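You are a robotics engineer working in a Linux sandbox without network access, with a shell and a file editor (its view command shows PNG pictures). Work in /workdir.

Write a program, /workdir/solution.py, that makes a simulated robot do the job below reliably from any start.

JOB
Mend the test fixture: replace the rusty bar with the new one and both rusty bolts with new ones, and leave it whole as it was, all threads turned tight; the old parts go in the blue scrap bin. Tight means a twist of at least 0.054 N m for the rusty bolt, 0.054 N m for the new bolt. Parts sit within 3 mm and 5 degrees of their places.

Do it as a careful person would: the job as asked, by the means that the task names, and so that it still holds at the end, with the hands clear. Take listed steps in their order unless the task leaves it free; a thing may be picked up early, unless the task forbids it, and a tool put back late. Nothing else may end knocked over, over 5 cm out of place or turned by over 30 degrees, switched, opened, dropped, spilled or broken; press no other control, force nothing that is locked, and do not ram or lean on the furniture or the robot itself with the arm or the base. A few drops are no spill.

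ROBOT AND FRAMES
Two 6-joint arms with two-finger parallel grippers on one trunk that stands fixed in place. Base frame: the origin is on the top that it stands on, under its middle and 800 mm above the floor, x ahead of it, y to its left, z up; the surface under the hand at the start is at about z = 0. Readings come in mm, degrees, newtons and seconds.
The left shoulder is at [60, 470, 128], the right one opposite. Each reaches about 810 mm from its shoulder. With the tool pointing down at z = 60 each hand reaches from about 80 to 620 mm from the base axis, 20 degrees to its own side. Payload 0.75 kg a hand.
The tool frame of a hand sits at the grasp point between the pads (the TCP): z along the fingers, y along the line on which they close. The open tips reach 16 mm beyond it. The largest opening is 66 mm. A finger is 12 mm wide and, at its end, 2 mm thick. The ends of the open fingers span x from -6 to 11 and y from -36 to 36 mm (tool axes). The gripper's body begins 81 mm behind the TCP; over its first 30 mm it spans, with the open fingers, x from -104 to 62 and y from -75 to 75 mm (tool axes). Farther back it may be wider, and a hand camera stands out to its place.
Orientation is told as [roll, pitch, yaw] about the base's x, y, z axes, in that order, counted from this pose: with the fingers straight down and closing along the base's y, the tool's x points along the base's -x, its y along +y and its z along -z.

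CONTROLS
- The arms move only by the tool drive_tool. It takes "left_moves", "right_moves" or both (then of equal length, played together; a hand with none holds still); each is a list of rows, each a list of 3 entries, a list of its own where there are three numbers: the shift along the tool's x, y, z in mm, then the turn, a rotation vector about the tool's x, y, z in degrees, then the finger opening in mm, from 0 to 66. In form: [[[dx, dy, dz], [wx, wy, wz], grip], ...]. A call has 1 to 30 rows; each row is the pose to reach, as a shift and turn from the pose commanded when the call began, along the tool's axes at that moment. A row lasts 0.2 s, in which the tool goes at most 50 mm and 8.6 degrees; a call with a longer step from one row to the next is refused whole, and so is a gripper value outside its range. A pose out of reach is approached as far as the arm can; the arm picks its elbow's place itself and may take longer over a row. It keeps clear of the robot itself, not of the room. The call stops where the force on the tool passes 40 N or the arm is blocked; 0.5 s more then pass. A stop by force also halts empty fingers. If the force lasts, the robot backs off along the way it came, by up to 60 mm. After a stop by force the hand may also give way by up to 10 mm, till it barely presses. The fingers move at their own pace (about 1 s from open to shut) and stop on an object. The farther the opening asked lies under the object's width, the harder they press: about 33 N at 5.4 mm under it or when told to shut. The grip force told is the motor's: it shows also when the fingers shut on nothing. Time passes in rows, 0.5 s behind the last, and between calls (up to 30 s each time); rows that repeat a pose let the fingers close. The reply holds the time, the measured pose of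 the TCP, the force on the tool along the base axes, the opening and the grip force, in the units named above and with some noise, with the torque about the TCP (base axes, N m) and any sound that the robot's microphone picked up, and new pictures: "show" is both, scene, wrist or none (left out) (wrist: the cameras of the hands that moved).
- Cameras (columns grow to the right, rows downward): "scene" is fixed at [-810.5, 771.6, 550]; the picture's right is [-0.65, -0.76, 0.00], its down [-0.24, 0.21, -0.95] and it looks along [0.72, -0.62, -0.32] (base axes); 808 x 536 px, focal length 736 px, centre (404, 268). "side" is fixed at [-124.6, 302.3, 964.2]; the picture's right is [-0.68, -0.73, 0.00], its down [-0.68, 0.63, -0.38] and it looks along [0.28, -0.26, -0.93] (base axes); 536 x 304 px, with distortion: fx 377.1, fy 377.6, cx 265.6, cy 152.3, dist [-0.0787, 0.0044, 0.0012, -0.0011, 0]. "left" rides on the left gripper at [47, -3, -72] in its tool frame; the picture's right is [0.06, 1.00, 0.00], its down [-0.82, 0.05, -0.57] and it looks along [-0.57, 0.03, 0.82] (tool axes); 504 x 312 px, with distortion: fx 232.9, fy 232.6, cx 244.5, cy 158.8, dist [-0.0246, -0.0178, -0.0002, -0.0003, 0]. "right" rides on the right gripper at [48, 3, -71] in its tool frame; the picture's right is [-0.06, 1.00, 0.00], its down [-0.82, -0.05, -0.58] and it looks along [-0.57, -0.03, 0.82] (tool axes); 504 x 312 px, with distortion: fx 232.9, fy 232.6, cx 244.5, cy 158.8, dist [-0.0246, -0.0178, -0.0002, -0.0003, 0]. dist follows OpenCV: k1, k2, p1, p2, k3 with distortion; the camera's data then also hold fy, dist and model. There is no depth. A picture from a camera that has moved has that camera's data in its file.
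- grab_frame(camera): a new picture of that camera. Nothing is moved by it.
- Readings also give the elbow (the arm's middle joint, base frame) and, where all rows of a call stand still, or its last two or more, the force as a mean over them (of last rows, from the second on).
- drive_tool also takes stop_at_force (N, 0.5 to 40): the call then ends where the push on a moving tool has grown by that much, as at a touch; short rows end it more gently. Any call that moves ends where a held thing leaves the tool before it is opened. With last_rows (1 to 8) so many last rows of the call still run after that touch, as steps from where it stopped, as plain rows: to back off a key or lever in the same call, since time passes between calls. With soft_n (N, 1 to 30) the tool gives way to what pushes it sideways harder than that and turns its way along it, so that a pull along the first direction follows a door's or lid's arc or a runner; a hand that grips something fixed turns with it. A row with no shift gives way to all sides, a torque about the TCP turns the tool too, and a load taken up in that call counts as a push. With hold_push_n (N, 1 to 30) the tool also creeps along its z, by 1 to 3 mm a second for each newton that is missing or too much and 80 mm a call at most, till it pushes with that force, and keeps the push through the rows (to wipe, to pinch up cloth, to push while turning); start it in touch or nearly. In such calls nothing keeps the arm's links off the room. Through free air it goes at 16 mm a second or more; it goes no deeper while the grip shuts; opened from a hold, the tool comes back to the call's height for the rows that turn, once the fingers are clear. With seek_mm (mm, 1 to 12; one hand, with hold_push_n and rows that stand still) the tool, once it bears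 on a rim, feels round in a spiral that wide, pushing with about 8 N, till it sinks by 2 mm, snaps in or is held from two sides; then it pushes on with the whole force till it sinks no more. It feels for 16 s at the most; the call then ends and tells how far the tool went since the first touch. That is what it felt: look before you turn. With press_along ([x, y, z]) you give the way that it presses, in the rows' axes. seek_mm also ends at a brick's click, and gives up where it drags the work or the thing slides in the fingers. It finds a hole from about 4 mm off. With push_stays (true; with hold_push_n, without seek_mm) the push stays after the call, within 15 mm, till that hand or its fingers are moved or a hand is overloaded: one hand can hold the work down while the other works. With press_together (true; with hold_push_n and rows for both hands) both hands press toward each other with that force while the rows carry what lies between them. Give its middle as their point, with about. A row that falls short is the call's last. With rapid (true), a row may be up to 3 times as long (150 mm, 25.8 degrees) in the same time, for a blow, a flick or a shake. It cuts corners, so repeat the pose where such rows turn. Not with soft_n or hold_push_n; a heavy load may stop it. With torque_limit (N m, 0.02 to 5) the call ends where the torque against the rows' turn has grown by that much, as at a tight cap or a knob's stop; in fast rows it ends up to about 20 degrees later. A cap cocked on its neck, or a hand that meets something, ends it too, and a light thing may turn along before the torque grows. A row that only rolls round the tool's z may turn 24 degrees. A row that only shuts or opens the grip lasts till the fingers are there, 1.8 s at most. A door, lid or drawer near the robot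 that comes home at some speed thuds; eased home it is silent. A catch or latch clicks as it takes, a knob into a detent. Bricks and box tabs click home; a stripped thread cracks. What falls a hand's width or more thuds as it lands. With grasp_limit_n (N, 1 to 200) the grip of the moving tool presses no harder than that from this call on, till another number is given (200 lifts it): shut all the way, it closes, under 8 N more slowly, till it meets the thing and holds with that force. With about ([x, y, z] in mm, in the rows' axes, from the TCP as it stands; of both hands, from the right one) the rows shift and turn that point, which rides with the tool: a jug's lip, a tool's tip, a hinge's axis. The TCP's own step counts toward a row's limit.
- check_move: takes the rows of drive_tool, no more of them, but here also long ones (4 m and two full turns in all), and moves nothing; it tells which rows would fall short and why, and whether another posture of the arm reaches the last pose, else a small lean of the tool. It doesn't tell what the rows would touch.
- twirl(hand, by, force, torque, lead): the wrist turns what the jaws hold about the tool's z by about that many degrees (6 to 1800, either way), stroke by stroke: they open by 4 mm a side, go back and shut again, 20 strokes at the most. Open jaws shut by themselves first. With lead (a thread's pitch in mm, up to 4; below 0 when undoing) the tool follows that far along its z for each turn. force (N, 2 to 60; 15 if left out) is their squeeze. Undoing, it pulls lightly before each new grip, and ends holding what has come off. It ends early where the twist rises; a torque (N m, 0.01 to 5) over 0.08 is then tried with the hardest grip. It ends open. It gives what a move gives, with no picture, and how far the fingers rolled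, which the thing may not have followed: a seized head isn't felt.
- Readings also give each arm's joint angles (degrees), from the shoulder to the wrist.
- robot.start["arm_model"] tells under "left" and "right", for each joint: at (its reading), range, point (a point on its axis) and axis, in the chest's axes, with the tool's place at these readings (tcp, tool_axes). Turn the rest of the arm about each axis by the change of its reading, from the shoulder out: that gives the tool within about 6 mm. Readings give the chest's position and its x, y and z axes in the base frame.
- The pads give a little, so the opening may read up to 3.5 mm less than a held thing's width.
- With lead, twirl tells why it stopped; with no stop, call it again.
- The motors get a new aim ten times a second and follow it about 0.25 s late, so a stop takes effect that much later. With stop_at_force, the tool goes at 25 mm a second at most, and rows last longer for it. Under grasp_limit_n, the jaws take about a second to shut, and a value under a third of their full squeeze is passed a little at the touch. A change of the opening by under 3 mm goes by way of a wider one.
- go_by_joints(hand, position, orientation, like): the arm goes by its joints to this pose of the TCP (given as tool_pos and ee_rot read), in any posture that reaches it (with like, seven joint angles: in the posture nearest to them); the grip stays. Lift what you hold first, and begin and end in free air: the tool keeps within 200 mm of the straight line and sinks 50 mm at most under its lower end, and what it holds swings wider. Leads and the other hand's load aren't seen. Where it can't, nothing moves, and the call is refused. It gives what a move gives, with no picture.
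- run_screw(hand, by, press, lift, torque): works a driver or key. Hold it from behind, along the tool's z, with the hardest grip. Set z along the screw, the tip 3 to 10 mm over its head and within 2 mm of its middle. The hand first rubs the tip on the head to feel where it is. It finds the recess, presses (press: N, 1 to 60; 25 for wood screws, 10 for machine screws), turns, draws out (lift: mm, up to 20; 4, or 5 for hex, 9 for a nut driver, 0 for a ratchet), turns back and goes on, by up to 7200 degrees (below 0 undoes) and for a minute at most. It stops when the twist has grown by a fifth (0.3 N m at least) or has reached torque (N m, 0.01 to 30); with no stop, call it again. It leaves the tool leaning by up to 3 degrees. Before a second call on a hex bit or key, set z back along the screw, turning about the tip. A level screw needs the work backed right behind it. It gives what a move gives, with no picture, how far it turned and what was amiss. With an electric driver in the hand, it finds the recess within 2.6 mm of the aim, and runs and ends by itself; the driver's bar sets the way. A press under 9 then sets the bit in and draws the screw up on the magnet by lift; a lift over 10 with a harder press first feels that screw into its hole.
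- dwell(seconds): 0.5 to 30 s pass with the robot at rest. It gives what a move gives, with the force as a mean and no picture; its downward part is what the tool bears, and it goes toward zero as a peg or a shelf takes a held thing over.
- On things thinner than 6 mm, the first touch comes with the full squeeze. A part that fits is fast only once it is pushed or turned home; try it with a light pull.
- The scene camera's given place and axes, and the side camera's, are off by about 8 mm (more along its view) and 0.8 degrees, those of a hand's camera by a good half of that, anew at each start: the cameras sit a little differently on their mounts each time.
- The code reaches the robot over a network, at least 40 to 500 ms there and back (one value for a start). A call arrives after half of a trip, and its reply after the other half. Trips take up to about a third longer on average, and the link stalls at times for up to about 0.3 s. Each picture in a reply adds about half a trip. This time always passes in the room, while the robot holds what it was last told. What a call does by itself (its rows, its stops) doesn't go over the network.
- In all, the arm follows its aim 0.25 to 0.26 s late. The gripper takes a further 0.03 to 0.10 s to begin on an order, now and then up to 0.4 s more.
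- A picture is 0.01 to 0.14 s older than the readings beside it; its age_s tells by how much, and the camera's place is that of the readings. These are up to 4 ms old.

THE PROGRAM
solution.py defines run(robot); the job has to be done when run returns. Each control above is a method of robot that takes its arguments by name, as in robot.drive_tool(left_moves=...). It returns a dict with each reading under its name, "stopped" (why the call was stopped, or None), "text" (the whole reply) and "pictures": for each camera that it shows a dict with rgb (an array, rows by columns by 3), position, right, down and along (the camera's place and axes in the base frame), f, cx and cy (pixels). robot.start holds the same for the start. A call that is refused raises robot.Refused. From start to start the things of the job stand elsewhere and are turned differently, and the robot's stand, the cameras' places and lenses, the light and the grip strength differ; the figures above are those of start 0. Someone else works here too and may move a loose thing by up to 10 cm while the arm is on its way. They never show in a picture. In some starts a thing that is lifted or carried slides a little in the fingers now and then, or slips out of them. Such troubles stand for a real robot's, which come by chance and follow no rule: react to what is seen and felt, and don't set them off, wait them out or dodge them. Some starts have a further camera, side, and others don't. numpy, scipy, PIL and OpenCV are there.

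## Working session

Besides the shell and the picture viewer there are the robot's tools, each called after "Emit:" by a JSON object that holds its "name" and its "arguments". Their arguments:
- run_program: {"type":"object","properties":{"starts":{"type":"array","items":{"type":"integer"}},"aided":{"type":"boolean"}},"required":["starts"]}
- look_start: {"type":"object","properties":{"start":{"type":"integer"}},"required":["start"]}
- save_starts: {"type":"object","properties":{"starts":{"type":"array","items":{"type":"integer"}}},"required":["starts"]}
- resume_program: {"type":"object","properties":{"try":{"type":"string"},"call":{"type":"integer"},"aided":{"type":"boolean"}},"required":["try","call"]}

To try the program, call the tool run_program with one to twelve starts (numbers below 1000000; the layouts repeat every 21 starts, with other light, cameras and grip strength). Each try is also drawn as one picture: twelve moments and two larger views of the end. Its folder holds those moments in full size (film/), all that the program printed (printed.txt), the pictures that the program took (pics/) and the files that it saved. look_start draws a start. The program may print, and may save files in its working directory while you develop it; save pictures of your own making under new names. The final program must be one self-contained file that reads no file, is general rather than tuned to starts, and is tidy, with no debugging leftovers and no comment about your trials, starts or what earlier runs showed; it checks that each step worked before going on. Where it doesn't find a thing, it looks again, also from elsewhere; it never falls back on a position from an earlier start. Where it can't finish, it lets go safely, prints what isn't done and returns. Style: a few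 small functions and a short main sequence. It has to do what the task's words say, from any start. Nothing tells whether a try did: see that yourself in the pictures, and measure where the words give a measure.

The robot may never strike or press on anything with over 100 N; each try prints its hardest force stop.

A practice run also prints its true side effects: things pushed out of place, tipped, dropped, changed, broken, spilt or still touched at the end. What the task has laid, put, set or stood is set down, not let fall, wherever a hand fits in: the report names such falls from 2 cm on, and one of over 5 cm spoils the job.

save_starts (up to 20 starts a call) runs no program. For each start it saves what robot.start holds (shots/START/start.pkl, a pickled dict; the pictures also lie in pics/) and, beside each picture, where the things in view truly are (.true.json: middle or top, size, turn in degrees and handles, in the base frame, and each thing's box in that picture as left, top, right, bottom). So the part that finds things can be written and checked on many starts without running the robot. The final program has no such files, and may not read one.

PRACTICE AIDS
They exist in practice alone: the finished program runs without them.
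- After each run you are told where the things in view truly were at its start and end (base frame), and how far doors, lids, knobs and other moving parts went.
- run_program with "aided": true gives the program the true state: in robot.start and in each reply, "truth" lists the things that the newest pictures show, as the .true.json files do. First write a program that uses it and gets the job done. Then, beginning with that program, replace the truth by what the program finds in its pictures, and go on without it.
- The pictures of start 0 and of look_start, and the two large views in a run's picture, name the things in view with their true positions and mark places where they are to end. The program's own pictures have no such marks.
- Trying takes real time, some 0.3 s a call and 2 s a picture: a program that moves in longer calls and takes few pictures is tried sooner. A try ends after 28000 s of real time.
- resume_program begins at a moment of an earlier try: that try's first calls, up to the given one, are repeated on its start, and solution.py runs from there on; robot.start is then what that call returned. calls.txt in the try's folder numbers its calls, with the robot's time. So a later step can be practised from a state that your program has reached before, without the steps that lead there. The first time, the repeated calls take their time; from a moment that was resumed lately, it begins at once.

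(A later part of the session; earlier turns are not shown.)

```bash
cd /workdir && cat src/a_geom.py src/b_models.py src/c_view.py src/d_belief.py
```

```text
import copy
import functools
import itertools
from types import SimpleNamespace

import cv2
import numpy as np
from scipy.spatial import ConvexHull
from scipy.spatial.transform import Rotation

# ---------------------------------------------------------------- poses

UP = np.array([0.0, 0.0, 1.0])
DOWN_POSE = np.diag([-1.0, 1.0, -1.0])
inv, norm = np.linalg.inv, np.linalg.norm


def unit(v):
    return v / norm(v, axis=-1, keepdims=True)


def rot(vector):
    """Rotation matrix of a rotation vector in degrees."""
    return cv2.Rodrigues(np.radians(np.array(vector, float)))[0]


def rotvec(R):
    return Rotation.from_matrix(R[:3, :3]).as_rotvec(degrees=True)


def pose(p=(0, 0, 0), R=np.eye(3)):
    T = np.eye(4)
    T[:3, :3], T[:3, 3] = R, p
    return T


def flat(x, y, z, yaw):
    return pose((x, y, z), rot((0, 0, yaw)))


def raised(T, height):
    return pose((0, 0, height)) @ T


def facing(yaw, pitch=0):
    """The tool's orientation with its camera looking toward yaw, the fingers leaning that way by pitch."""
    return rot((0, 0, yaw)) @ rot((0, -pitch, 0)) @ DOWN_POSE


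def nudge(T, v):
    """T shifted by v[:3] and turned in place by v[3:], both in its parent's axes."""
    return pose(T[:3, 3] + v[:3], rot(v[3:6]) @ T[:3, :3])


def grid(x=(0,), y=(0,), z=(0,), pitch=(0,), yaw=(0,)):
    """Nudges by all these shifts and turns."""
    return np.array(list(itertools.product(x, y, z, (0,), pitch, yaw)), float)


def steps(reach, step):
    return np.linspace(-reach, reach, 2 * round(reach / step) + 1)


def around(reach, yaw=(0,), z=(0,)):
    return grid(steps(reach, 1.5), steps(reach, 1.5), z, yaw=yaw)


def gap(A, B):
    """The nudge that takes B to A."""
    return np.r_[A[:3, 3] - B[:3, 3], rotvec(A[:3, :3] @ B[:3, :3].T)]


def apply(T, X):
    return np.asarray(X, float) @ T[:3, :3].T + T[:3, 3]


def heading(v):
    return np.degrees(np.arctan2(v[1], v[0]))


def ramp(x, low, high):
    return np.clip((x - low) / (high - low), 0, 1)


def wrap(angle, period=360):
    return (angle + period / 2) % period - period / 2


def angle_between(a, b):
    return np.degrees(np.arccos(np.clip(unit(a) @ unit(b), -1, 1)))


# ---------------------------------------------------------------- shapes

class Solid:
    """A convex piece of a thing; its kind tells how its outline looks."""

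    def __init__(self, points, kind):
        self.points, self.kind = np.asarray(points, float), kind
        hull = ConvexHull(self.points)
        self.faces, self.middle = hull.equations, self.points.mean(0)
        self.planes = np.unique(hull.equations.round(6), axis=0)
        face, corner = np.nonzero(hull.neighbors > np.arange(len(self.faces))[:, None])
        self.sides = np.c_[face, hull.neighbors[face, corner]]
        self.ends = self.points[np.c_[hull.simplices[face, (corner + 1) % 3],
                                      hull.simplices[face, (corner + 2) % 3]]]

    def moved(self, T):
        other = copy.copy(self)
        other.points, other.middle, other.ends = (apply(T, X) for X in (self.points, self.middle, self.ends))
        other.faces, other.planes = self.faces @ inv(T), self.planes @ inv(T)
        return other

    def hit(self, eye, rays):
        """How far along each ray the piece is met; inf where it is missed."""
        slope = rays @ self.planes[:, :3].T
        t = -(self.planes[:, :3] @ eye + self.planes[:, 3]) / np.where(slope == 0, 1e-12, slope)
        near, far = np.where(slope < 0, t, 0).max(1), np.where(slope >= 0, t, np.inf).min(1)
        return np.where(near < far, near, np.inf)

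    def rim(self, eye, step):
        """Points on the outline seen from eye, each with its way along and its way out."""
        front = self.faces[:, :3] @ eye + self.faces[:, 3] > 0
        a, b = self.ends[front[self.sides[:, 0]] != front[self.sides[:, 1]]].transpose(1, 0, 2)
        count = np.maximum(1, np.round(norm(np.cross(b - a, unit(a - eye)), axis=1) / step)).astype(int)
        edge = np.repeat(np.arange(len(a)), count)
        share = (np.arange(len(edge)) - (np.cumsum(count) - count)[edge] + 0.5) / count[edge]
        X, along = a[edge] + (b - a)[edge] * share[:, None], unit(b - a)[edge]
        out = unit(np.cross(along, X - eye))
        return X, along, out * np.sign(((X - self.middle) * out).sum(1))[:, None]

    def depth(self, X):
        """How deep each point lies inside; below zero it is outside."""
        return -(X @ self.planes[:, :3].T + self.planes[:, 3]).max(-1)

    def wire(self):
        """Points along the edges."""
        return np.linspace(self.ends[:, 0], self.ends[:, 1], 7).reshape(-1, 3)


def block(half_x, half_y, z0, z1, kind, x=0, y=0, bevel=0):
    half, middle = np.array([half_x, half_y, (z1 - z0) / 2]), (x, y, (z0 + z1) / 2)
    corners = [middle + (half - cut) * signs for signs in itertools.product((-1, 1), repeat=3) for cut in bevel * (1 - np.eye(3))]
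    return Solid(np.unique(corners, axis=0), kind)


def post(radius, z0, z1, kind, x=0, y=0, sides=16):
    a = np.arange(sides) * 2 * np.pi / sides
    return Solid([(x + radius * c, y + radius * s, z) for c, s in zip(np.cos(a), np.sin(a))
                  for z in (z0, z1)], kind)


def prism(xs, profile, kind):
    return Solid([(x, y, z) for x in xs for y, z in profile], kind)
# ---------------------------------------------------------------- the parts, each in its own frame

HOLES = (-28, 28)
SEAT = flat(0, 0, 63, 0)     # the bar's place on the fixture
BAR_HALF = 13                # from the bar's middle to its foot and to the tops of its bosses
HOME, LOOSE = 79.5, 87      # the height of a head's middle with the bolt screwed home, and with it just stuck in
TIP, HEAD = 37.5, 3.5        # from the middle of a bolt's head to its tip and to the head's faces
PAD = np.array([4, 0, 11])   # where the pads bear, in the tool's frame

FIXTURE = [block(45, 85, 0, 16, "plate"), block(22.5, 52, 16, 50, "dark")]
FIXTURE += [block(17, 3.5, 50, 54, "dark", 0, y) for y in (-47, 47)]
FIXTURE += [post(8, 50, 50.1, "insert", 0, y) for y in HOLES]
FIXTURE += [post(2.3, 22.2, 22.3, "socket", x, y, 8) for x in (-32.2, 32.2) for y in (-70.8, 70.8)]
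HEAD_TOP = [post(9.81, HEAD - 0.1, HEAD, "steel", sides=6)]
BIN = [block(51.5, 52, 0, 3, "blue", 0, 3), block(50, 1.5, 0, 76, "blue", 0, 56.3), block(51.7, 6.8, 61, 76, "blue", 0, 61.8)]
BIN += [prism(xs, [(-52, 0), (57.8, 0), (-68.6, 34.3), (-58.7, 76), (57.8, 76)], "blue") for xs in ((-51.7, -46), (46, 51.7))]
BIN += [prism((-50, 50), [(-52, 0), (-47, 0), (-68.6, 34.3), (-66, 34.3)], "blue")]
WORK_AREA = block(100, 350, -1, 0, "bench", 120)
TRUNK = [post(48, 0, 105, "trunk"), Solid([*post(26, 105, 106, "").points, *block(60, 90, 500, 501, "", -90).points], "trunk")]
SURROUNDINGS = TRUNK + [block(900, 900, -90, -4, "bench"),
                        Solid([(x, y, z) for y in (-130, 500) for x, z in ((228, 0), (393, 265), (450, 0))], "far side")]


def bar_shape(kind):
    return ([block(13, 42, -BAR_HALF, 1, kind, bevel=0.7)] + [post(8, 1, BAR_HALF, kind, 0, y) for y in HOLES]
            + [post(5.5, BAR_HALF, BAR_HALF + 0.1, "socket", 0, y, 12) for y in HOLES])


def bolt_shape(shank, head):
    return [post(5, -TIP, -HEAD, shank), post(9.81, -HEAD, HEAD, head, sides=6)]


def both_fingers(opening, *parts):
    return [Solid((np.array(part) + (0, opening / 2, 0)) * (1, side, 1), "dark") for part in parts for side in (-1, 1)]


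def fingers(opening):
    """The fingers as their own hand's camera sees them: the two ends, then the two roots."""
    return both_fingers(
        opening,
        [(9.2, 0, 17), (9.2, 1, 17.2), (-0.6, 0, 16.2), (-0.6, 2, 16), (16.4, 17.8, -20), (16, 3.5, -20),
         (-17.6, 4.6, -30), (-17, 20, -30)],
        [(17, 3.5, -20), (-17.6, 4.6, -30), (22, 22, -22), (22, 60, -30), (-17, 60, -30), (27, 5, -45),
         (27, 60, -45), (-26, 6, -55), (-26, 60, -55), (20, 5, -62), (20, 60, -62)])


def hand(opening):
    """The room that the whole hand takes up."""
    finger = [(x, y, z) for xs, ys, z in (((-1, 9), (0, 2), 17), ((-27, 26), (0, 36), -62)) for x in xs for y in ys]
    mount = [(x, y, z) for x, z in ((-30, -95), (-104, -100), (-118, -125), (-100, -150), (30, -200)) for y in (-27, 27)]
    return both_fingers(opening, finger) + [block(32, 73, -111, -62, "hand"), block(20, 22, -100, -62, "hand", 42),
                                            Solid(mount, "hand")]
# ---------------------------------------------------------------- pictures

# How the colour changes from inside a kind of piece to outside it (weights of R, G, B).
LOOKS = {"dark": (0.33, 0.33, 0.33), "socket": (0.33, 0.33, 0.33), "insert": (-0.33, -0.33, -0.33),
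         "rust": (-2.0, 2.0, 0.0), "brass": (-0.5, -0.7, 1.2), "blue": (0.4, 0.4, -0.8),
         "steel": (0.0, 0.0, 0.0), "thread": (0.0, 0.0, 0.0)}


def told_camera(picture):
    axes = np.array([picture[k] for k in ("right", "down", "along")]).T
    return pose(picture["position"], Rotation.from_matrix(axes).as_matrix())


class View:
    """A picture with its lens; place(change) gives its camera's pose as its owner is corrected."""

    def __init__(self, picture, owner, place):
        self.rgb, self.owner, self.place = picture["rgb"].astype(np.float32), owner, place
        self.focal = np.array([picture["f"], picture.get("fy", picture["f"])])
        self.centre = np.array([picture["cx"], picture["cy"]])
        self.dist = np.array(picture.get("dist", np.zeros(5)), float)
        self.hide([])

    @property
    def camera(self):
        return self.place(np.zeros(6))

    def pixels(self, X, camera=None):
        camera = self.camera if camera is None else camera
        local = (X - camera[:3, 3]) @ camera[:3, :3]
        xy = local[..., :2] / np.maximum(local[..., 2:], 1.0)
        r2 = np.minimum((xy ** 2).sum(-1, keepdims=True), 2.0)
        return xy * (1 + r2 * (self.dist[0] + r2 * self.dist[1])) * self.focal + self.centre

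    def rays(self, pixels):
        xy = seen = (np.asarray(pixels, float) - self.centre) / self.focal
        for _ in range(6):
            r2 = (xy ** 2).sum(-1, keepdims=True)
            xy = seen / (1 + r2 * (self.dist[0] + r2 * self.dist[1]))
        return np.concatenate([xy, np.ones_like(r2)], -1) @ self.camera[:3, :3].T

    def on_level(self, pixels, z):
        rays, eye = self.rays(pixels), self.camera[:3, 3]
        return eye + rays * (z - eye[2]) / np.minimum(rays[..., 2:], -1e-3)

    def at(self, image, pixels):
        u = np.clip(pixels + 0.5, 0, np.array(self.clear.shape[::-1]) - 1).astype(int)
        return image[u[..., 1], u[..., 0]]

    def mask(self, solids, camera=None, grow=0):
        mask = np.zeros_like(self.clear)
        for solid in solids:
            corners = np.clip(self.pixels(solid.points, camera), -5000, 5000)
            cv2.fillConvexPoly(mask, cv2.convexHull(np.round(corners).astype(np.int32)), 1)
        return cv2.dilate(mask, np.ones((2 * grow + 1,) * 2, np.uint8))

    def hide(self, solids, camera=None):
        """Marks all of the picture as clear but its border and these pieces."""
        self.clear = np.pad(np.ones(np.subtract(self.rgb.shape[:2], 4), np.uint8), 2)
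        self.clear &= 1 - self.mask(solids, camera, 3)

    def tint(self, kind):
        return self.tints.get(kind, self.clear)

    def tints(self):
        """How well each pixel has the colour of each kind of piece, from 0 to 1."""
        r, g, b = np.log((cv2.GaussianBlur(self.rgb, (0, 0), 0.7) + 8) / (self.owner.white + 8)).transpose(2, 0, 1)
        red, yellow, light = r - g, g - b, (r + g + b) / 3
        rust = ramp(red, 0.18, 0.36) * ramp(red - 0.6 * yellow, 0, 0.15)
        brass = ramp(yellow, 0.15, 0.4) * ramp(red - 0.6 * yellow, 0.1, -0.05)
        blue = ramp(-yellow, 0.3, 0.6)
        steel = 1 - np.maximum.reduce([rust, brass, blue])
        return {"rust": rust, "brass": brass, "blue": blue, "steel": steel, "thread": steel * ramp(light, -0.05, -0.3),
                "dark": np.maximum.reduce([ramp(light, -0.9, -1.3) * (1 - blue), rust, brass])}

    def gain(self):
        """How much a step of colour counts at each pixel: more in the shade."""
        return 110 / (cv2.GaussianBlur(self.rgb, (0, 0), 1.5).mean(-1) + 35)

    def slopes(self):
        """Colour slopes: [row, column, colour, (right, down)]."""
        soft = cv2.GaussianBlur(self.rgb, (0, 0), 0.8)
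        return np.stack([cv2.Sobel(soft, -1, 1, 0), cv2.Sobel(soft, -1, 0, 1)], -1) * self.gain[..., None, None] / 8


def evenly(normals):
    """Weights for the points of an outline by which each direction counts about the same."""
    return 1 / (np.exp(6 * (normals @ normals.T - 1)).sum(1) + 0.03 * len(normals))


class Outline:
    """The visible outline of a thing's pieces, as a camera placed in the thing's frame sees it."""

    def __init__(self, solids, view, camera, among=()):
        eye, every = camera[:3, 3], [*solids, *among]
        rims = [solid.rim(eye, 1.25 if solid.kind == "socket" else 2.5) for solid in solids]
        X, along, out = (np.concatenate(part) for part in zip(*rims))
        piece = np.repeat(np.arange(len(solids)), [len(rim[0]) for rim in rims])
        kinds = np.array([solid.kind for solid in every] + ["nothing"])

        def first_hit(offset):
            hits = np.array([solid.hit(eye, X + offset * out - eye) for solid in every])
            return np.where(np.isfinite(hits.min(0)), hits.argmin(0), -1), hits.min(0)

        inside, (outside, how_far), beyond = first_hit(-0.3)[0], first_hit(0.3), first_hit(1.2)[0]
        keep = (inside == piece) & (kinds[outside] != kinds[piece]) & (how_far > 0.97)
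        keep &= (kinds[beyond] == kinds[outside]) & np.isin(kinds[piece], list(LOOKS))
        self.view, self.X, self.piece, self.kinds = view, X[keep], piece[keep], kinds[piece[keep]]
        self.u, along, out = (view.pixels((X + 0.1 * way)[keep], camera) for way in (0, along, out))
        across = unit(along - self.u + 1e-9)[:, ::-1] * (1, -1)
        self.normal = across * np.sign(((out - self.u) * across).sum(1))[:, None]
        self.look = np.array([LOOKS[kind] for kind in self.kinds]).reshape(-1, 1, 3)

    def contrast(self, change):
        """Strength of colour changes [point, place, colour] in the way each point expects them."""
        return np.where(self.look.any(-1), (change * self.look).sum(-1), np.abs(change).max(-1))

    def belongs(self, u):
        """How well the colour just inside the pixels u[point, place] suits each point's piece."""
        inside, tints = u - 2 * self.normal[:, None], np.zeros(u.shape[:2])
        for kind in set(self.kinds):
            tints[self.kinds == kind] = self.view.at(self.view.tint(kind), inside[self.kinds == kind])
        return 0.3 + 0.7 * tints

    def match(self, u):
        """How well each point fits the picture at several places u[point, place], from 0 to 1."""
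        slopes = self.view.at(self.view.slopes, u)
        across, along = (self.contrast((slopes * way[:, None, None]).sum(-1))
                         for way in (self.normal, self.normal[:, ::-1] * (1, -1)))
        return np.tanh(np.maximum(across - abs(along), 0) / 7) * self.belongs(u) * self.view.at(self.view.clear, u)

    def snap(self, span):
        """Finds the picture's edge within span pixels of each point. A socket is found as a whole."""
        start, reach = self.u.copy(), np.full((len(self.u), 1), span)
        offsets = grid(steps(span, 1), steps(span, 1))[:, :2]
        matches = self.match(self.u[:, None] + offsets) * np.exp(-0.15 * (norm(offsets, axis=1) / span) ** 2)
        for piece in set(self.piece[self.kinds == "socket"]):
            start[self.piece == piece] += offsets[matches[self.piece == piece].sum(0).argmax()]
            reach[self.piece == piece] = 1
        s = np.arange(-span - 1.5, span + 1.75, 0.5)
        path = (start[:, None] + self.normal[:, None] * s[:, None]).astype(np.float32)
        colours = cv2.remap(self.view.rgb, path, None, cv2.INTER_LINEAR) if len(path) else np.zeros((0, len(s), 3))
        strength, s, path = self.contrast(colours[:, 4:] - colours[:, :-4]), s[3:-3], path[:, 3:-3]
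        before, peak, after = strength[:, :-2], strength[:, 1:-1], strength[:, 2:]
        merit = peak * (peak >= np.maximum(before, after)) * self.belongs(path) * self.view.at(self.view.gain, path)
        best = np.arange(len(path)), (merit * np.exp(-0.5 * (s / reach) ** 2)).argmax(1)
        between = np.clip((before - after) / np.minimum(before - 2 * peak + after, -1e-6), -1, 1)
        self.edge = start + self.normal * (s + 0.25 * between)[best][:, None]
        self.seen = self.view.at(self.view.clear, self.u) * self.view.at(self.view.clear, self.edge) > 0
        self.weight = self.seen * ramp(merit[best], 4, 20)
        return self

    def misfit(self, camera):
        return ((self.view.pixels(self.X, camera) - self.edge) * self.normal).sum(1) * self.weight
# ---------------------------------------------------------------- estimation

class Body:
    """A thing with its pose: in the room, or in the frame of the arm or the other thing that carries it."""

    def __init__(self, name, solids, T, carrier):
        self.name, self.solids, self.pose, self.carrier = name, solids, T, carrier

    def correct(self, change):
        self.pose = nudge(self.pose, change)

    @property
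    def place(self):
        return self.carrier.place @ self.pose if self.carrier else self.pose

    def pieces(self, frame=np.eye(4)):
        T = inv(frame) @ self.place
        return [solid.moved(T) for solid in self.solids]

    def camera(self, view, shift=np.zeros(6), change=np.zeros(6)):
        """A picture's camera in this thing's frame, were the thing nudged by shift and the arm's joints by change."""
        if self.carrier is view.owner:
            eye = view.owner.mount
        else:
            eye = inv(self.carrier.place) @ view.camera if self.carrier else view.place(change)
        return inv(nudge(self.pose, shift)) @ eye


class Belief:
    """One Gaussian over the errors of all poses and joint readings, six numbers for each member."""

    def __init__(self):
        self.members, self.cov = [], np.zeros((0, 0))

    def add(self, member, spread):
        member.slot = len(self.cov) + np.arange(6)
        self.members.append(member)
        self.cov = np.pad(self.cov, (0, 6))
        return self.loosen(member, spread)

    def reset(self, member, T, carrier=None, spread=0):
        member.pose, member.carrier = T, carrier
        self.cov[member.slot], self.cov[:, member.slot] = 0, 0
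        return self.loosen(member, spread)

    def loosen(self, member, spread):
        self.cov[member.slot, member.slot] += np.square(spread) + 1e-6
        return member

    def fit(self, thing, view, solids, among, shifts):
        """Lays the outline of a thing's pieces on a picture's edges, beginning with the best of these nudges of it.

        Gives the share of the outline that fits, its length in points, and a function that adopts the result."""
        outline = Outline(solids, view, thing.camera(view, shifts.mean(0)), among)
        places = np.stack([view.pixels(outline.X, thing.camera(view, shift)) for shift in shifts], 1)
        shift = shifts[(outline.match(places).sum(0) * (1 - 0.004 * norm(shifts - shifts.mean(0), axis=1))).argmax()]
        slots = np.r_[thing.slot, view.owner.slot]
        root = np.linalg.cholesky(self.cov[np.ix_(slots, slots)])
        z = np.linalg.solve(root, np.r_[shift, np.zeros(6)])

        def camera(z):
            return thing.camera(view, *np.split(root @ z, 2))

        for span in (5, 3, 2, 2):
            outline = Outline(solids, view, camera(z), among).snap(span)
            trust = min(1.0, 60 / max(1, outline.weight.sum())) / (0.2 * span) ** 2
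            for _ in range(3):
                misfit = outline.misfit(camera(z))
                J = np.array([outline.misfit(camera(z + 1e-3 * e)) - misfit for e in np.eye(12)]) / 1e-3
                weighted = J * trust / (1 + (misfit * 4 / span) ** 2)
                information = weighted @ J.T + np.eye(12)
                z = z - np.linalg.solve(information, weighted @ misfit + z)

        def adopt():
            gain = self.cov[:, slots] @ inv(root).T
            self.cov -= gain @ (np.eye(12) - inv(information)) @ gain.T
            for member in self.members:
                member.correct(gain[member.slot] @ z)

        good = (outline.weight > 0.25) & (abs(outline.misfit(camera(z))) < 0.9 * outline.weight)
        counts = evenly(outline.normal) * outline.seen
        return SimpleNamespace(share=counts @ good / (counts.sum() + 0.2), length=outline.seen.sum(), adopt=adopt,
                               pose=nudge(thing.pose, root[:6] @ z), surprise=norm(z))
```

```bash
cd /workdir && cat src/e_arm.py src/f_plan.py src/g_bench.py
```

```text
# ---------------------------------------------------------------- the arms

class Miss(Exception):
    """A step has not worked out."""


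class Lag:
    """Learns how far each joint trails its command: by an offset of the whole command, by a drift of its own,
    by its sag under load, and by its friction."""

    def __init__(self):
        self.value = np.r_[np.zeros(12), 0, 0.8, 0.45, 0, 0.1, 0, np.ones(6)]
        self.cov = np.diag(np.repeat([3.8, 0.6, 0.01, 0.35, 0.25], [3, 3, 6, 6, 6]) ** 2)

    @staticmethod
    def terms(T, J, sense):
        lever, load = np.eye(6), J[2] / 8
        lever[:3, 3:] = np.radians(np.cross(np.eye(3), T[:3, 3] - (150, 0, 150)).T)
        friction = [0.09, 0.11, 0.35, 0.13, 0.14, 0.15] + abs(load) * [0, 0.58, 0.1, 0, 0, 0]
        return np.c_[np.linalg.solve(J, lever), np.eye(6), np.diag(load), np.diag(sense * friction)]

    def learn(self, T, J, sense, lag, moved, pace):
        self.cov[6:12, 6:12] += np.eye(6) * (0.03 ** 2 + 1e-5 * abs(moved).sum())
        self.cov[18:, 18:] += np.diag(0.03 ** 2 + 2e-4 * abs(moved))
        used = sense != 0
        H, noise = self.terms(T, J, sense)[used], np.hypot(0.12, 0.02 * np.minimum(pace, 6))[used]
        gain = self.cov @ H.T @ inv(H @ self.cov @ H.T + np.diag(noise ** 2))
        self.value += gain @ np.clip(lag[used] - H @ self.value, -0.8, 0.8)
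        self.value[18:] = np.clip(self.value[18:], 0.5, 2)
        self.cov -= gain @ H @ self.cov

    def restart(self, spread):
        """After a stop the command is where the tool is, to within so many mm."""
        self.value[:12], self.cov[:12], self.cov[:, :12] = 0, 0, 0
        self.cov[:6, :6] = np.diag(np.repeat([spread, spread / 5], 3) ** 2)


class Arm:
    """One arm. It is steered in joint angles, so that each joint's offset and friction can be made up for."""

    JOINTS = [0, 1, 3, 4, 5, 6]

    def __init__(self, robot, side, belief):
        self.robot, self.side, self.belief = robot, side, belief
        self.sign = 1 if side == "left" else -1
        model, chest = robot.start["arm_model"][side], np.array(robot.start["chest position"])
        self.axes, self.points, self.zero, self.limits = (
            np.array(model[key], float)[self.JOINTS] for key in ("axis", "point", "at", "range"))
        self.points += chest
        self.zero_pose = pose(model["tcp"] + chest, Rotation.from_matrix(np.transpose(model["tool_axes"])).as_matrix())
        self.lag, self.offsets, self.white = Lag(), np.array([0, -0.85, 0.8, 0, 0, 0]), None
        belief.add(self, [1.0, 0.5, 0.5, 2.5, 1.3, 3.0])
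        self.read(robot.start)
        self.command, self.grip = self.q.copy(), min(66, self.opening)
        self.mount = inv(self.fk(self.q)[0]) @ told_camera(robot.start["pictures"][side])

    def correct(self, change):
        self.offsets = self.offsets + change

    @property
    def place(self):
        return self.fk(self.q + self.offsets)[0]

    def fk(self, q):
        """The tool's pose at these joint angles, and its Jacobian."""
        T, axes, points = np.eye(4), [], []
        for axis, point, angle in zip(unit(self.axes), self.points, q - self.zero):
            axes.append(T[:3, :3] @ axis)
            points.append(apply(T, point))
            R = rot(axis * angle)
            T = T @ pose(point - R @ point, R)
        T = T @ self.zero_pose
        return T, np.c_[np.radians(np.cross(axes, T[:3, 3] - np.array(points))), axes].T

    def ik(self, target, q):
        """Joint angles near q that give this pose; None where there are none."""
        for _ in range(40):
            T, J = self.fk(q)
            step = np.linalg.solve(J.T @ J + 1e-4 * np.eye(6), J.T @ gap(target, T))
            q = q + step * min(1, 20 / (abs(step).max() + 1e-9))
            if abs(step).max() < 1e-3:
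                return wrap(q)

    def read(self, reply):
        """Takes in a reply's readings; the joint angles are made to agree with the tool's pose, which is read finer."""
        self.reply = reply
        position, angles, joints, self.opening, force, torque = (reply[f"{self.side}_{key}"] for key in (
            "tool_pos", "ee_rot", "joint angles", "opening", "contact_force", "torque"))
        read = pose(position, Rotation.from_euler("xyz", angles, degrees=True).as_matrix() @ DOWN_POSE)
        q = np.array(joints)[self.JOINTS]
        T, J = self.fk(q)
        weighted = J.T * np.repeat([0.06, 0.25], 3)
        self.q = q + np.linalg.solve(weighted @ J + np.eye(6), weighted @ gap(read, T))
        self.force, self.torque = np.array(force), np.array(torque)

    def drive(self, moves, **options):
        """Plays moves of the tool from the pose last commanded. Gives the reason of a stop, or an empty text."""
        rows = [[T[:3, 3].round(3).tolist(), np.round(turn, 3).tolist(), float(self.grip)] for T, turn in moves]
        self.read(self.robot.drive_tool(**{self.side + "_moves": rows}, **options))
        stop = self.reply["stopped"] or "out of reach" * ("out of reach" in self.reply["text"])
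        if stop:
            self.command = self.q.copy()
            self.lag.restart(1 if self.reply["stopped"] else 4)
        return stop

    def send(self, path, **options):
        """Commands these joint angles, one set for each row."""
        for first in range(0, len(path), 30):
            moves = [inv(self.fk(self.command)[0]) @ self.fk(q)[0] for q in path[first:first + 30]]
            stop = self.drive([(T, rotvec(T)) for T in moves], **options)
            if stop:
                return stop
            self.command = np.array(path[first:first + 30][-1])
        return ""

    def reach(self, target):
        """Joint angles for a pose that keep away from the joints' ends and the awkward postures, or None."""
        q = self.ik(target, np.array([60.0, 0, 90, 0, 80, 0]))
        if q is not None and (abs(q - self.limits.mean(1)) < np.ptp(self.limits, axis=1) / 2 - 5).all():
            return q if q[1] > -52 and q[2] > 38 and q[4] > 20 and abs(q[3]) < 110 else None

    def line(self, target, speed):
        """Joint angles, one set for each row, that take the tool straight to a pose."""
        start, goal = self.q + self.offsets, self.reach(target)
        goal = self.ik(target, start) if goal is None else goal
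        if goal is None:
            raise Miss(f"the {self.side} arm does not reach that far")
        rates = [self.fk(start + (goal - start) * share)[1] @ (goal - start) for share in (0, 0.5, 1)]
        count = np.ceil(max(max(norm(v[:3]) / (0.2 * speed), norm(v[3:]) / 6.5) for v in rates) + 1e-6)
        path = []
        for share in np.arange(1, count + 1) / count:
            q = start + (goal - start) * share
            point = self.place[:3, 3] * (1 - share) + target[:3, 3] * share
            straight = self.ik(pose(point, self.fk(q)[0][:3, :3]), q)
            path.append(q if straight is None else straight)
        return np.array(path) - self.offsets

    def follow(self, path, learn=True, **options):
        """Moves through these joint angles, leading each joint by its lag, and ends with no strain in the joints."""
        start, turned, sense, rows = self.q, self.q, np.zeros(6), []
        for q in path:
            moving = abs(q - turned) > 0.04
            sense, turned = np.where(moving, np.sign(q - turned), sense), np.where(moving, q, turned)
            rows.append(np.where(sense, q + Lag.terms(*self.fk(q), sense) @ self.lag.value, self.command))
        at_rest = np.where(sense, q + Lag.terms(*self.fk(q), 0 * sense) @ self.lag.value, self.command)
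        stop = self.send(rows + rows[-1:] * 2 + [at_rest], **options)
        moved = self.q - start
        self.belief.loosen(self, np.sqrt(abs(moved)) * 0.035 + [0.02, 0.05, 0.05, 0.13, 0.13, 0.13])
        if learn and not stop:
            self.lag.learn(*self.fk(q), sense, rows[-1] - self.q, moved, abs(moved) / len(path))
        return stop

    def go(self, target, speed=160, learn=True, **options):
        return self.follow(self.line(target, speed), learn, **options)

    def settle(self, target, within=1.0, speed=60):
        """Goes to a pose and, with the three large joints, makes up for what its position is off."""
        stop = self.go(target, speed)
        for _ in range(3):
            miss = gap(target, self.place)[:3]
            if stop or norm(miss / within) < 1:
                break
            stop = self.follow([self.q + np.r_[np.linalg.solve(self.fk(self.q)[1][:3, :3], 0.8 * miss), 0, 0, 0]])
        return stop

    def set_grip(self, opening, force=200):
        self.grip = opening
        self.send([self.command], grasp_limit_n=force)
        return self.opening

    def roll(self, angle, **options):
        """Turns the tool about its own axis, once the fingers are where they are told to be."""
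        turns = np.linspace(0, angle, int(abs(angle) / 22.5 + 1.999))
        stop = self.drive([(np.eye(4), (0, 0, turn)) for turn in turns], **options)
        if not stop:
            self.command = self.ik(self.fk(self.command)[0] @ flat(0, 0, 0, angle), self.q)
        return stop

    def look(self, hidden=()):
        """Takes a picture, in which the fingers and these pieces in the tool's frame are marked as in the way."""
        q = self.q
        view = View(self.robot.grab_frame(camera=self.side)["pictures"][self.side], self,
                    lambda change: self.fk(q + self.offsets + change)[0] @ self.mount)
        view.hide([*fingers(self.opening), *hidden], self.mount)
        return view

    def calibrate(self, views):
        """Finds where the camera truly sits on the hand, by the open fingers, and how it shows the bench's colour."""
        colours = np.concatenate([view.rgb[view.mask([WORK_AREA]) & view.clear > 0] for view in views])
        colours = colours[colours[:, 0] > 0.8 * colours[:, 2]]
        self.white = np.median(colours[colours[:, 1] > np.percentile(colours[:, 1], 35)], 0)
        view, parts = copy.copy(views[0]), fingers(66)
        view.rgb, view.clear = np.max([view.rgb for view in views], 0), np.ones_like(view.clear)
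        ends = self.belief.add(Body("fingers", parts[:2], np.eye(4), self), [4, 4, 4, 0.5, 0.5, 0.5])
        shifts = grid(steps(13, 1), steps(13, 1), steps(8, 4))
        self.mount = inv(self.belief.fit(ends, view, parts[:2], parts[2:], shifts).pose) @ self.mount
        for view in views:
            view.hide(fingers(66), self.mount)
# ---------------------------------------------------------------- the bench as seen from above

CELL = 1.5
CELLS = np.stack(np.meshgrid(np.arange(-130, 330, CELL), np.arange(-460, 440, CELL)), -1)


def from_above(views, z, evidence, hidden=()):
    """Joins what the pictures tell about each cell at height z; the nearer pictures count more.

    evidence(view, lay) gives that for one picture, where lay(image) lays an image of it out on the cells."""
    X, total, weights = np.dstack([CELLS, np.full(CELLS.shape[:2], z)]), 0, 0.03
    for view in views:
        pixels = view.pixels(X).astype(np.float32)

        def lay(image):
            return cv2.remap(np.float32(image), pixels, None, cv2.INTER_LINEAR)

        weight = lay(view.clear > view.mask([*TRUNK, *hidden], grow=3)) * (300 / norm(X - view.camera[:3, 3], axis=-1)) ** 5
        total, weights = total + weight * evidence(view, lay), weights + weight
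    return np.float32(total / weights)


def stencil(solids, yaw, size=121):
    """The cells that these pieces cover when turned by yaw."""
    covered = np.zeros((size, size), np.uint8)
    for solid in solids:
        corners = (solid.points @ rot((0, 0, yaw)).T)[:, :2] / CELL + size // 2
        cv2.fillConvexPoly(covered, cv2.convexHull(np.round(corners).astype(np.int32)), 1)
    return covered


def peaks(scores, yaws, count, apart):
    """The best places on the bench in a stack of score maps, one map for each yaw."""
    best, found = np.max(scores, 0), []
    for _ in range(count):
        cell = np.unravel_index(best.argmax(), best.shape)
        found.append(flat(*CELLS[cell], 0, yaws[np.argmax([score[cell] for score in scores])]))
        best[norm(CELLS - CELLS[cell], axis=-1) < apart] = -1
    return found


def by_colour(views, layers, yaws, count, hidden=()):
    """Places where a thing's colours are seen. Each layer is a kind, its height and its pieces."""
    scores = np.zeros((len(yaws), *CELLS.shape[:2]), np.float32)
    for kind, height, solids in layers:
        plan = from_above(views, height, lambda view, lay: 2 * lay(view.tint(kind)) - 1, hidden)
        for score, yaw in zip(scores, yaws):
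            inside = stencil(solids, yaw)
            around = cv2.dilate(inside, np.ones((13, 13))) - inside
            score += cv2.filter2D(plan, -1, inside / inside.sum() - around / around.sum())
    return peaks(scores, yaws, count, 40)


def oriented_edges(view, lay):
    """How strong an edge runs through each cell, for twelve ways across it."""
    r, g, b = np.log(lay(view.rgb) + 12).transpose(2, 0, 1)
    image = cv2.GaussianBlur(np.dstack([g, 2.5 * (b - r)]), (0, 0), 0.8)
    dx, dy = cv2.Sobel(image, -1, 1, 0), cv2.Sobel(image, -1, 0, 1)
    strength = np.array([abs(dx * np.cos(a) + dy * np.sin(a)).max(-1) for a in np.radians(np.arange(0, 180, 15, dtype=np.float32))])
    return np.clip((strength - np.roll(strength, 6, 0) * 1.5) / (strength + 0.15), -0.3, 1)


def by_edges(views, solids, rest, yaws, count, hidden):
    """Places where edges are seen all round the outline that these pieces have from above when posed as rest."""
    edges, scores = from_above(views, rest[2, 3], oriented_edges, hidden), []
    for yaw in yaws:
        covered = cv2.GaussianBlur(np.float32(stencil([solid.moved(rest) for solid in solids], yaw, 61)), (0, 0), 1.2)
        dx, dy = cv2.Sobel(covered, -1, 1, 0), cv2.Sobel(covered, -1, 0, 1)
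        rim, way = np.float32(abs(covered - 0.5) < 0.25), np.round(np.degrees(np.arctan2(dy, dx)) / 15) % 12
        rim[rim > 0] = evenly(unit(np.c_[dx[rim > 0], dy[rim > 0]]))
        scores.append(sum(cv2.filter2D(edges[k], -1, rim * (way == k)) for k in range(12)) / rim.sum())
    return [T @ rest for T in peaks(scores, yaws, count, 20)]


def nearest(views, place, count):
    """The nearest of the pictures that have this place in clear view."""
    views = sorted(views, key=lambda view: (-int(view.at(view.clear, view.pixels(place[:3, 3]))), norm(gap(view.camera, place)[:3])))
    return views[:count]


def support(views, solids, among, guess):
    """How well all pictures together show these pieces near a guess of their pose, and where they show them best."""
    shifts = grid(steps(6, 1.5), steps(6, 1.5), steps(2, 2))[:, :3]
    pieces, total, length = [solid.moved(guess) for solid in solids], 0, 3
    for view in nearest(views, guess, 6):
        outline = Outline(pieces, view, view.camera, among)
        weights = evenly(outline.normal) * (300 / norm(gap(view.camera, guess)[:3])) ** 3
        total += weights @ outline.match(view.pixels(outline.X[:, None] + shifts))
        length += weights @ view.at(view.clear, outline.u)
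    return total.max() / length, pose(shifts[total.argmax()] * (1, 1, 0)) @ guess
# ---------------------------------------------------------------- the bench and what is on it

CARRY_HEIGHT = 160
MOST_STRAIN = 900
LEVEL = np.array([1, 1, 0, 0, 0, 1])
UNKNOWN = pose((0, 0, -1000))


def known(thing):
    return thing.place[2, 3] > UNKNOWN[2, 3] / 2


def looking_at(arm, point, R, distance, aside=0):
    """The tool's pose, turned as R, that shows a point from that far: between open fingers, or beside shut ones."""
    way = (rot((0, -12 if aside else -24, 0)) @ rot((aside, 0, 0)))[:, 2]
    return pose(point - R @ (arm.mount[:3, 3] + distance * way), R)


def crowding(poses, opening, obstacles):
    """A cost for how near the hand comes to these pieces at these poses."""
    parts, cost = hand(opening), 0
    wire = np.concatenate([part.wire() for part in parts])
    for T, obstacle in itertools.product(poses, obstacles):
        corners = apply(inv(T), obstacle.points)
        depth = max(obstacle.depth(apply(T, wire)).max(), *(part.depth(corners).max() for part in parts))
        cost += max(0, depth + 10) ** 3 / (50 if obstacle.kind == "far side" else 10)
    return cost


class Bench:
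    def __init__(self, robot):
        self.belief, self.things, self.views, self.surveys = Belief(), [], [], 0
        self.blanks, self.shunned = [], []   # places where a thing was sought in vain; poses at which a step failed
        self.arms = self.left, self.right = [Arm(robot, side, self.belief) for side in ("left", "right")]
        self.busy = self.right               # the arm that is over the middle of the bench
        self.fixture = self.add("test fixture", FIXTURE, np.eye(4))
        self.bin = self.add("scrap bin", BIN)
        self.old_bar = self.add("rusty bar", bar_shape("rust"), SEAT, self.fixture)
        self.new_bar = self.add("new bar", bar_shape("brass"))
        self.old_bolts = [self.add("rusty bolt", bolt_shape("rust", "rust"), flat(0, y, HOME, 0), self.fixture) for y in HOLES]
        self.new_bolts = [self.add("new bolt", bolt_shape("thread", "steel")) for _ in HOLES]

    def add(self, name, solids, T=UNKNOWN, carrier=None):
        self.things.append(self.belief.add(Body(name, solids, T, carrier), 0))
        return self.things[-1]

    def load(self, carrier):
        return [thing for thing in self.things if thing.carrier is carrier]

    @property
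    def missing(self):
        return [thing for thing in self.load(None) if not known(thing)]

    def lose(self, thing, why):
        """Gives a step up, and with it what is known of a loose thing's place."""
        if thing.carrier is None:
            self.blanks.append(thing.place)
            self.belief.reset(thing, UNKNOWN)
        raise Miss(why)

    @property
    def bars(self):
        """The bar that is on the fixture, if any."""
        return [thing for thing in self.load(self.fixture) if "bar" in thing.name]

    def strain(self, arm, T, opening, but=None):
        """A cost for having the tool at this pose: for the arm's posture and for what the hand comes near."""
        q, above = arm.reach(T), arm.reach(raised(T, max(0, CARRY_HEIGHT - T[2, 3])))
        if q is None or above is None:
            return np.inf
        obstacles = SURROUNDINGS + [piece for thing in self.things if thing is not but and thing.carrier not in self.arms
                                    for piece in thing.pieces() if piece.kind not in ("socket", "insert")]
        failures = sum(norm(gap(T, place) / (30, 30, 60, 20, 20, 20)) < 1 for other, place in self.shunned if other is arm)
        posture = 0.2 * abs(q[5]) + 0.3 * abs(q[3]) + max(0, 70 - q[2]) + 4 * max(0, 52 - above[2])
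        return crowding([T], opening, obstacles) + posture + 100 * failures

    def travel(self, arm, target):
        """Brings an arm to a pose by way of the carrying height, round the trunk, with the other arm out of its way."""
        if self.busy not in (None, arm):
            self.park(self.busy)
        self.busy, way = arm, gap(target, arm.place)
        far = norm(way[:2]) > 30 or norm(way[3:]) > 40
        lifts = [raised(T, CARRY_HEIGHT - T[2, 3]) for T in (arm.place, target) if far and T[2, 3] < CARRY_HEIGHT - 5]
        for goal in lifts + [target]:
            if crowding([arm.fk(q + arm.offsets)[0] for q in arm.line(goal, 160)[1:-1]], arm.grip, TRUNK) > 10:
                for T in (arm.place, goal):
                    check(arm.go(pose((max(0, 130 - T[0, 3]), 0, 0)) @ T))
            check(arm.go(goal))

    def park(self, arm):
        self.travel(arm, pose((160, 320 * arm.sign, 230), facing(0)))
        self.busy = None

    def view(self, arm, point, turns, distance):
        """Takes a picture of a point with the tool turned in one of these ways; the first ones are preferred."""
        arm.grip = 0 if self.load(arm) else 66
        options = [looking_at(arm, point, R, distance, aside) for R in turns for aside in ((0,) if arm.grip else (-27, 27))]
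        costs = [self.strain(arm, T, arm.grip) + 25 * k for k, T in enumerate(options)]
        if min(costs) > MOST_STRAIN:
            raise Miss("there is no room for a look")
        self.travel(arm, options[np.argmin(costs)])
        return arm.look()

    def fit(self, thing, view, shifts, together=(), only=None):
        """Fits a thing, or only some pieces of it, to a picture, together with these things on it.

        All other things just hide parts of it."""
        own = [thing, *together]
        near = [other for other in self.things if other not in own and norm(gap(other.place, thing.place)[:3]) < 220]
        solids, among = ([piece for other in group for piece in other.pieces(thing.place)] for group in (own, near))
        return self.belief.fit(thing, view, only or solids, among, shifts)

    def measure(self, thing, view, spread, shifts, least=0.45, only=None):
        """Corrects a thing's pose from a picture. False if it isn't seen near where it was thought to be."""
        fit = self.fit(self.belief.loosen(thing, spread), view, shifts, only=only)
        if fit.share > least:
            fit.adopt()
        return fit.share > least


def check(stop):
    if stop:
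        raise Miss(stop)
```

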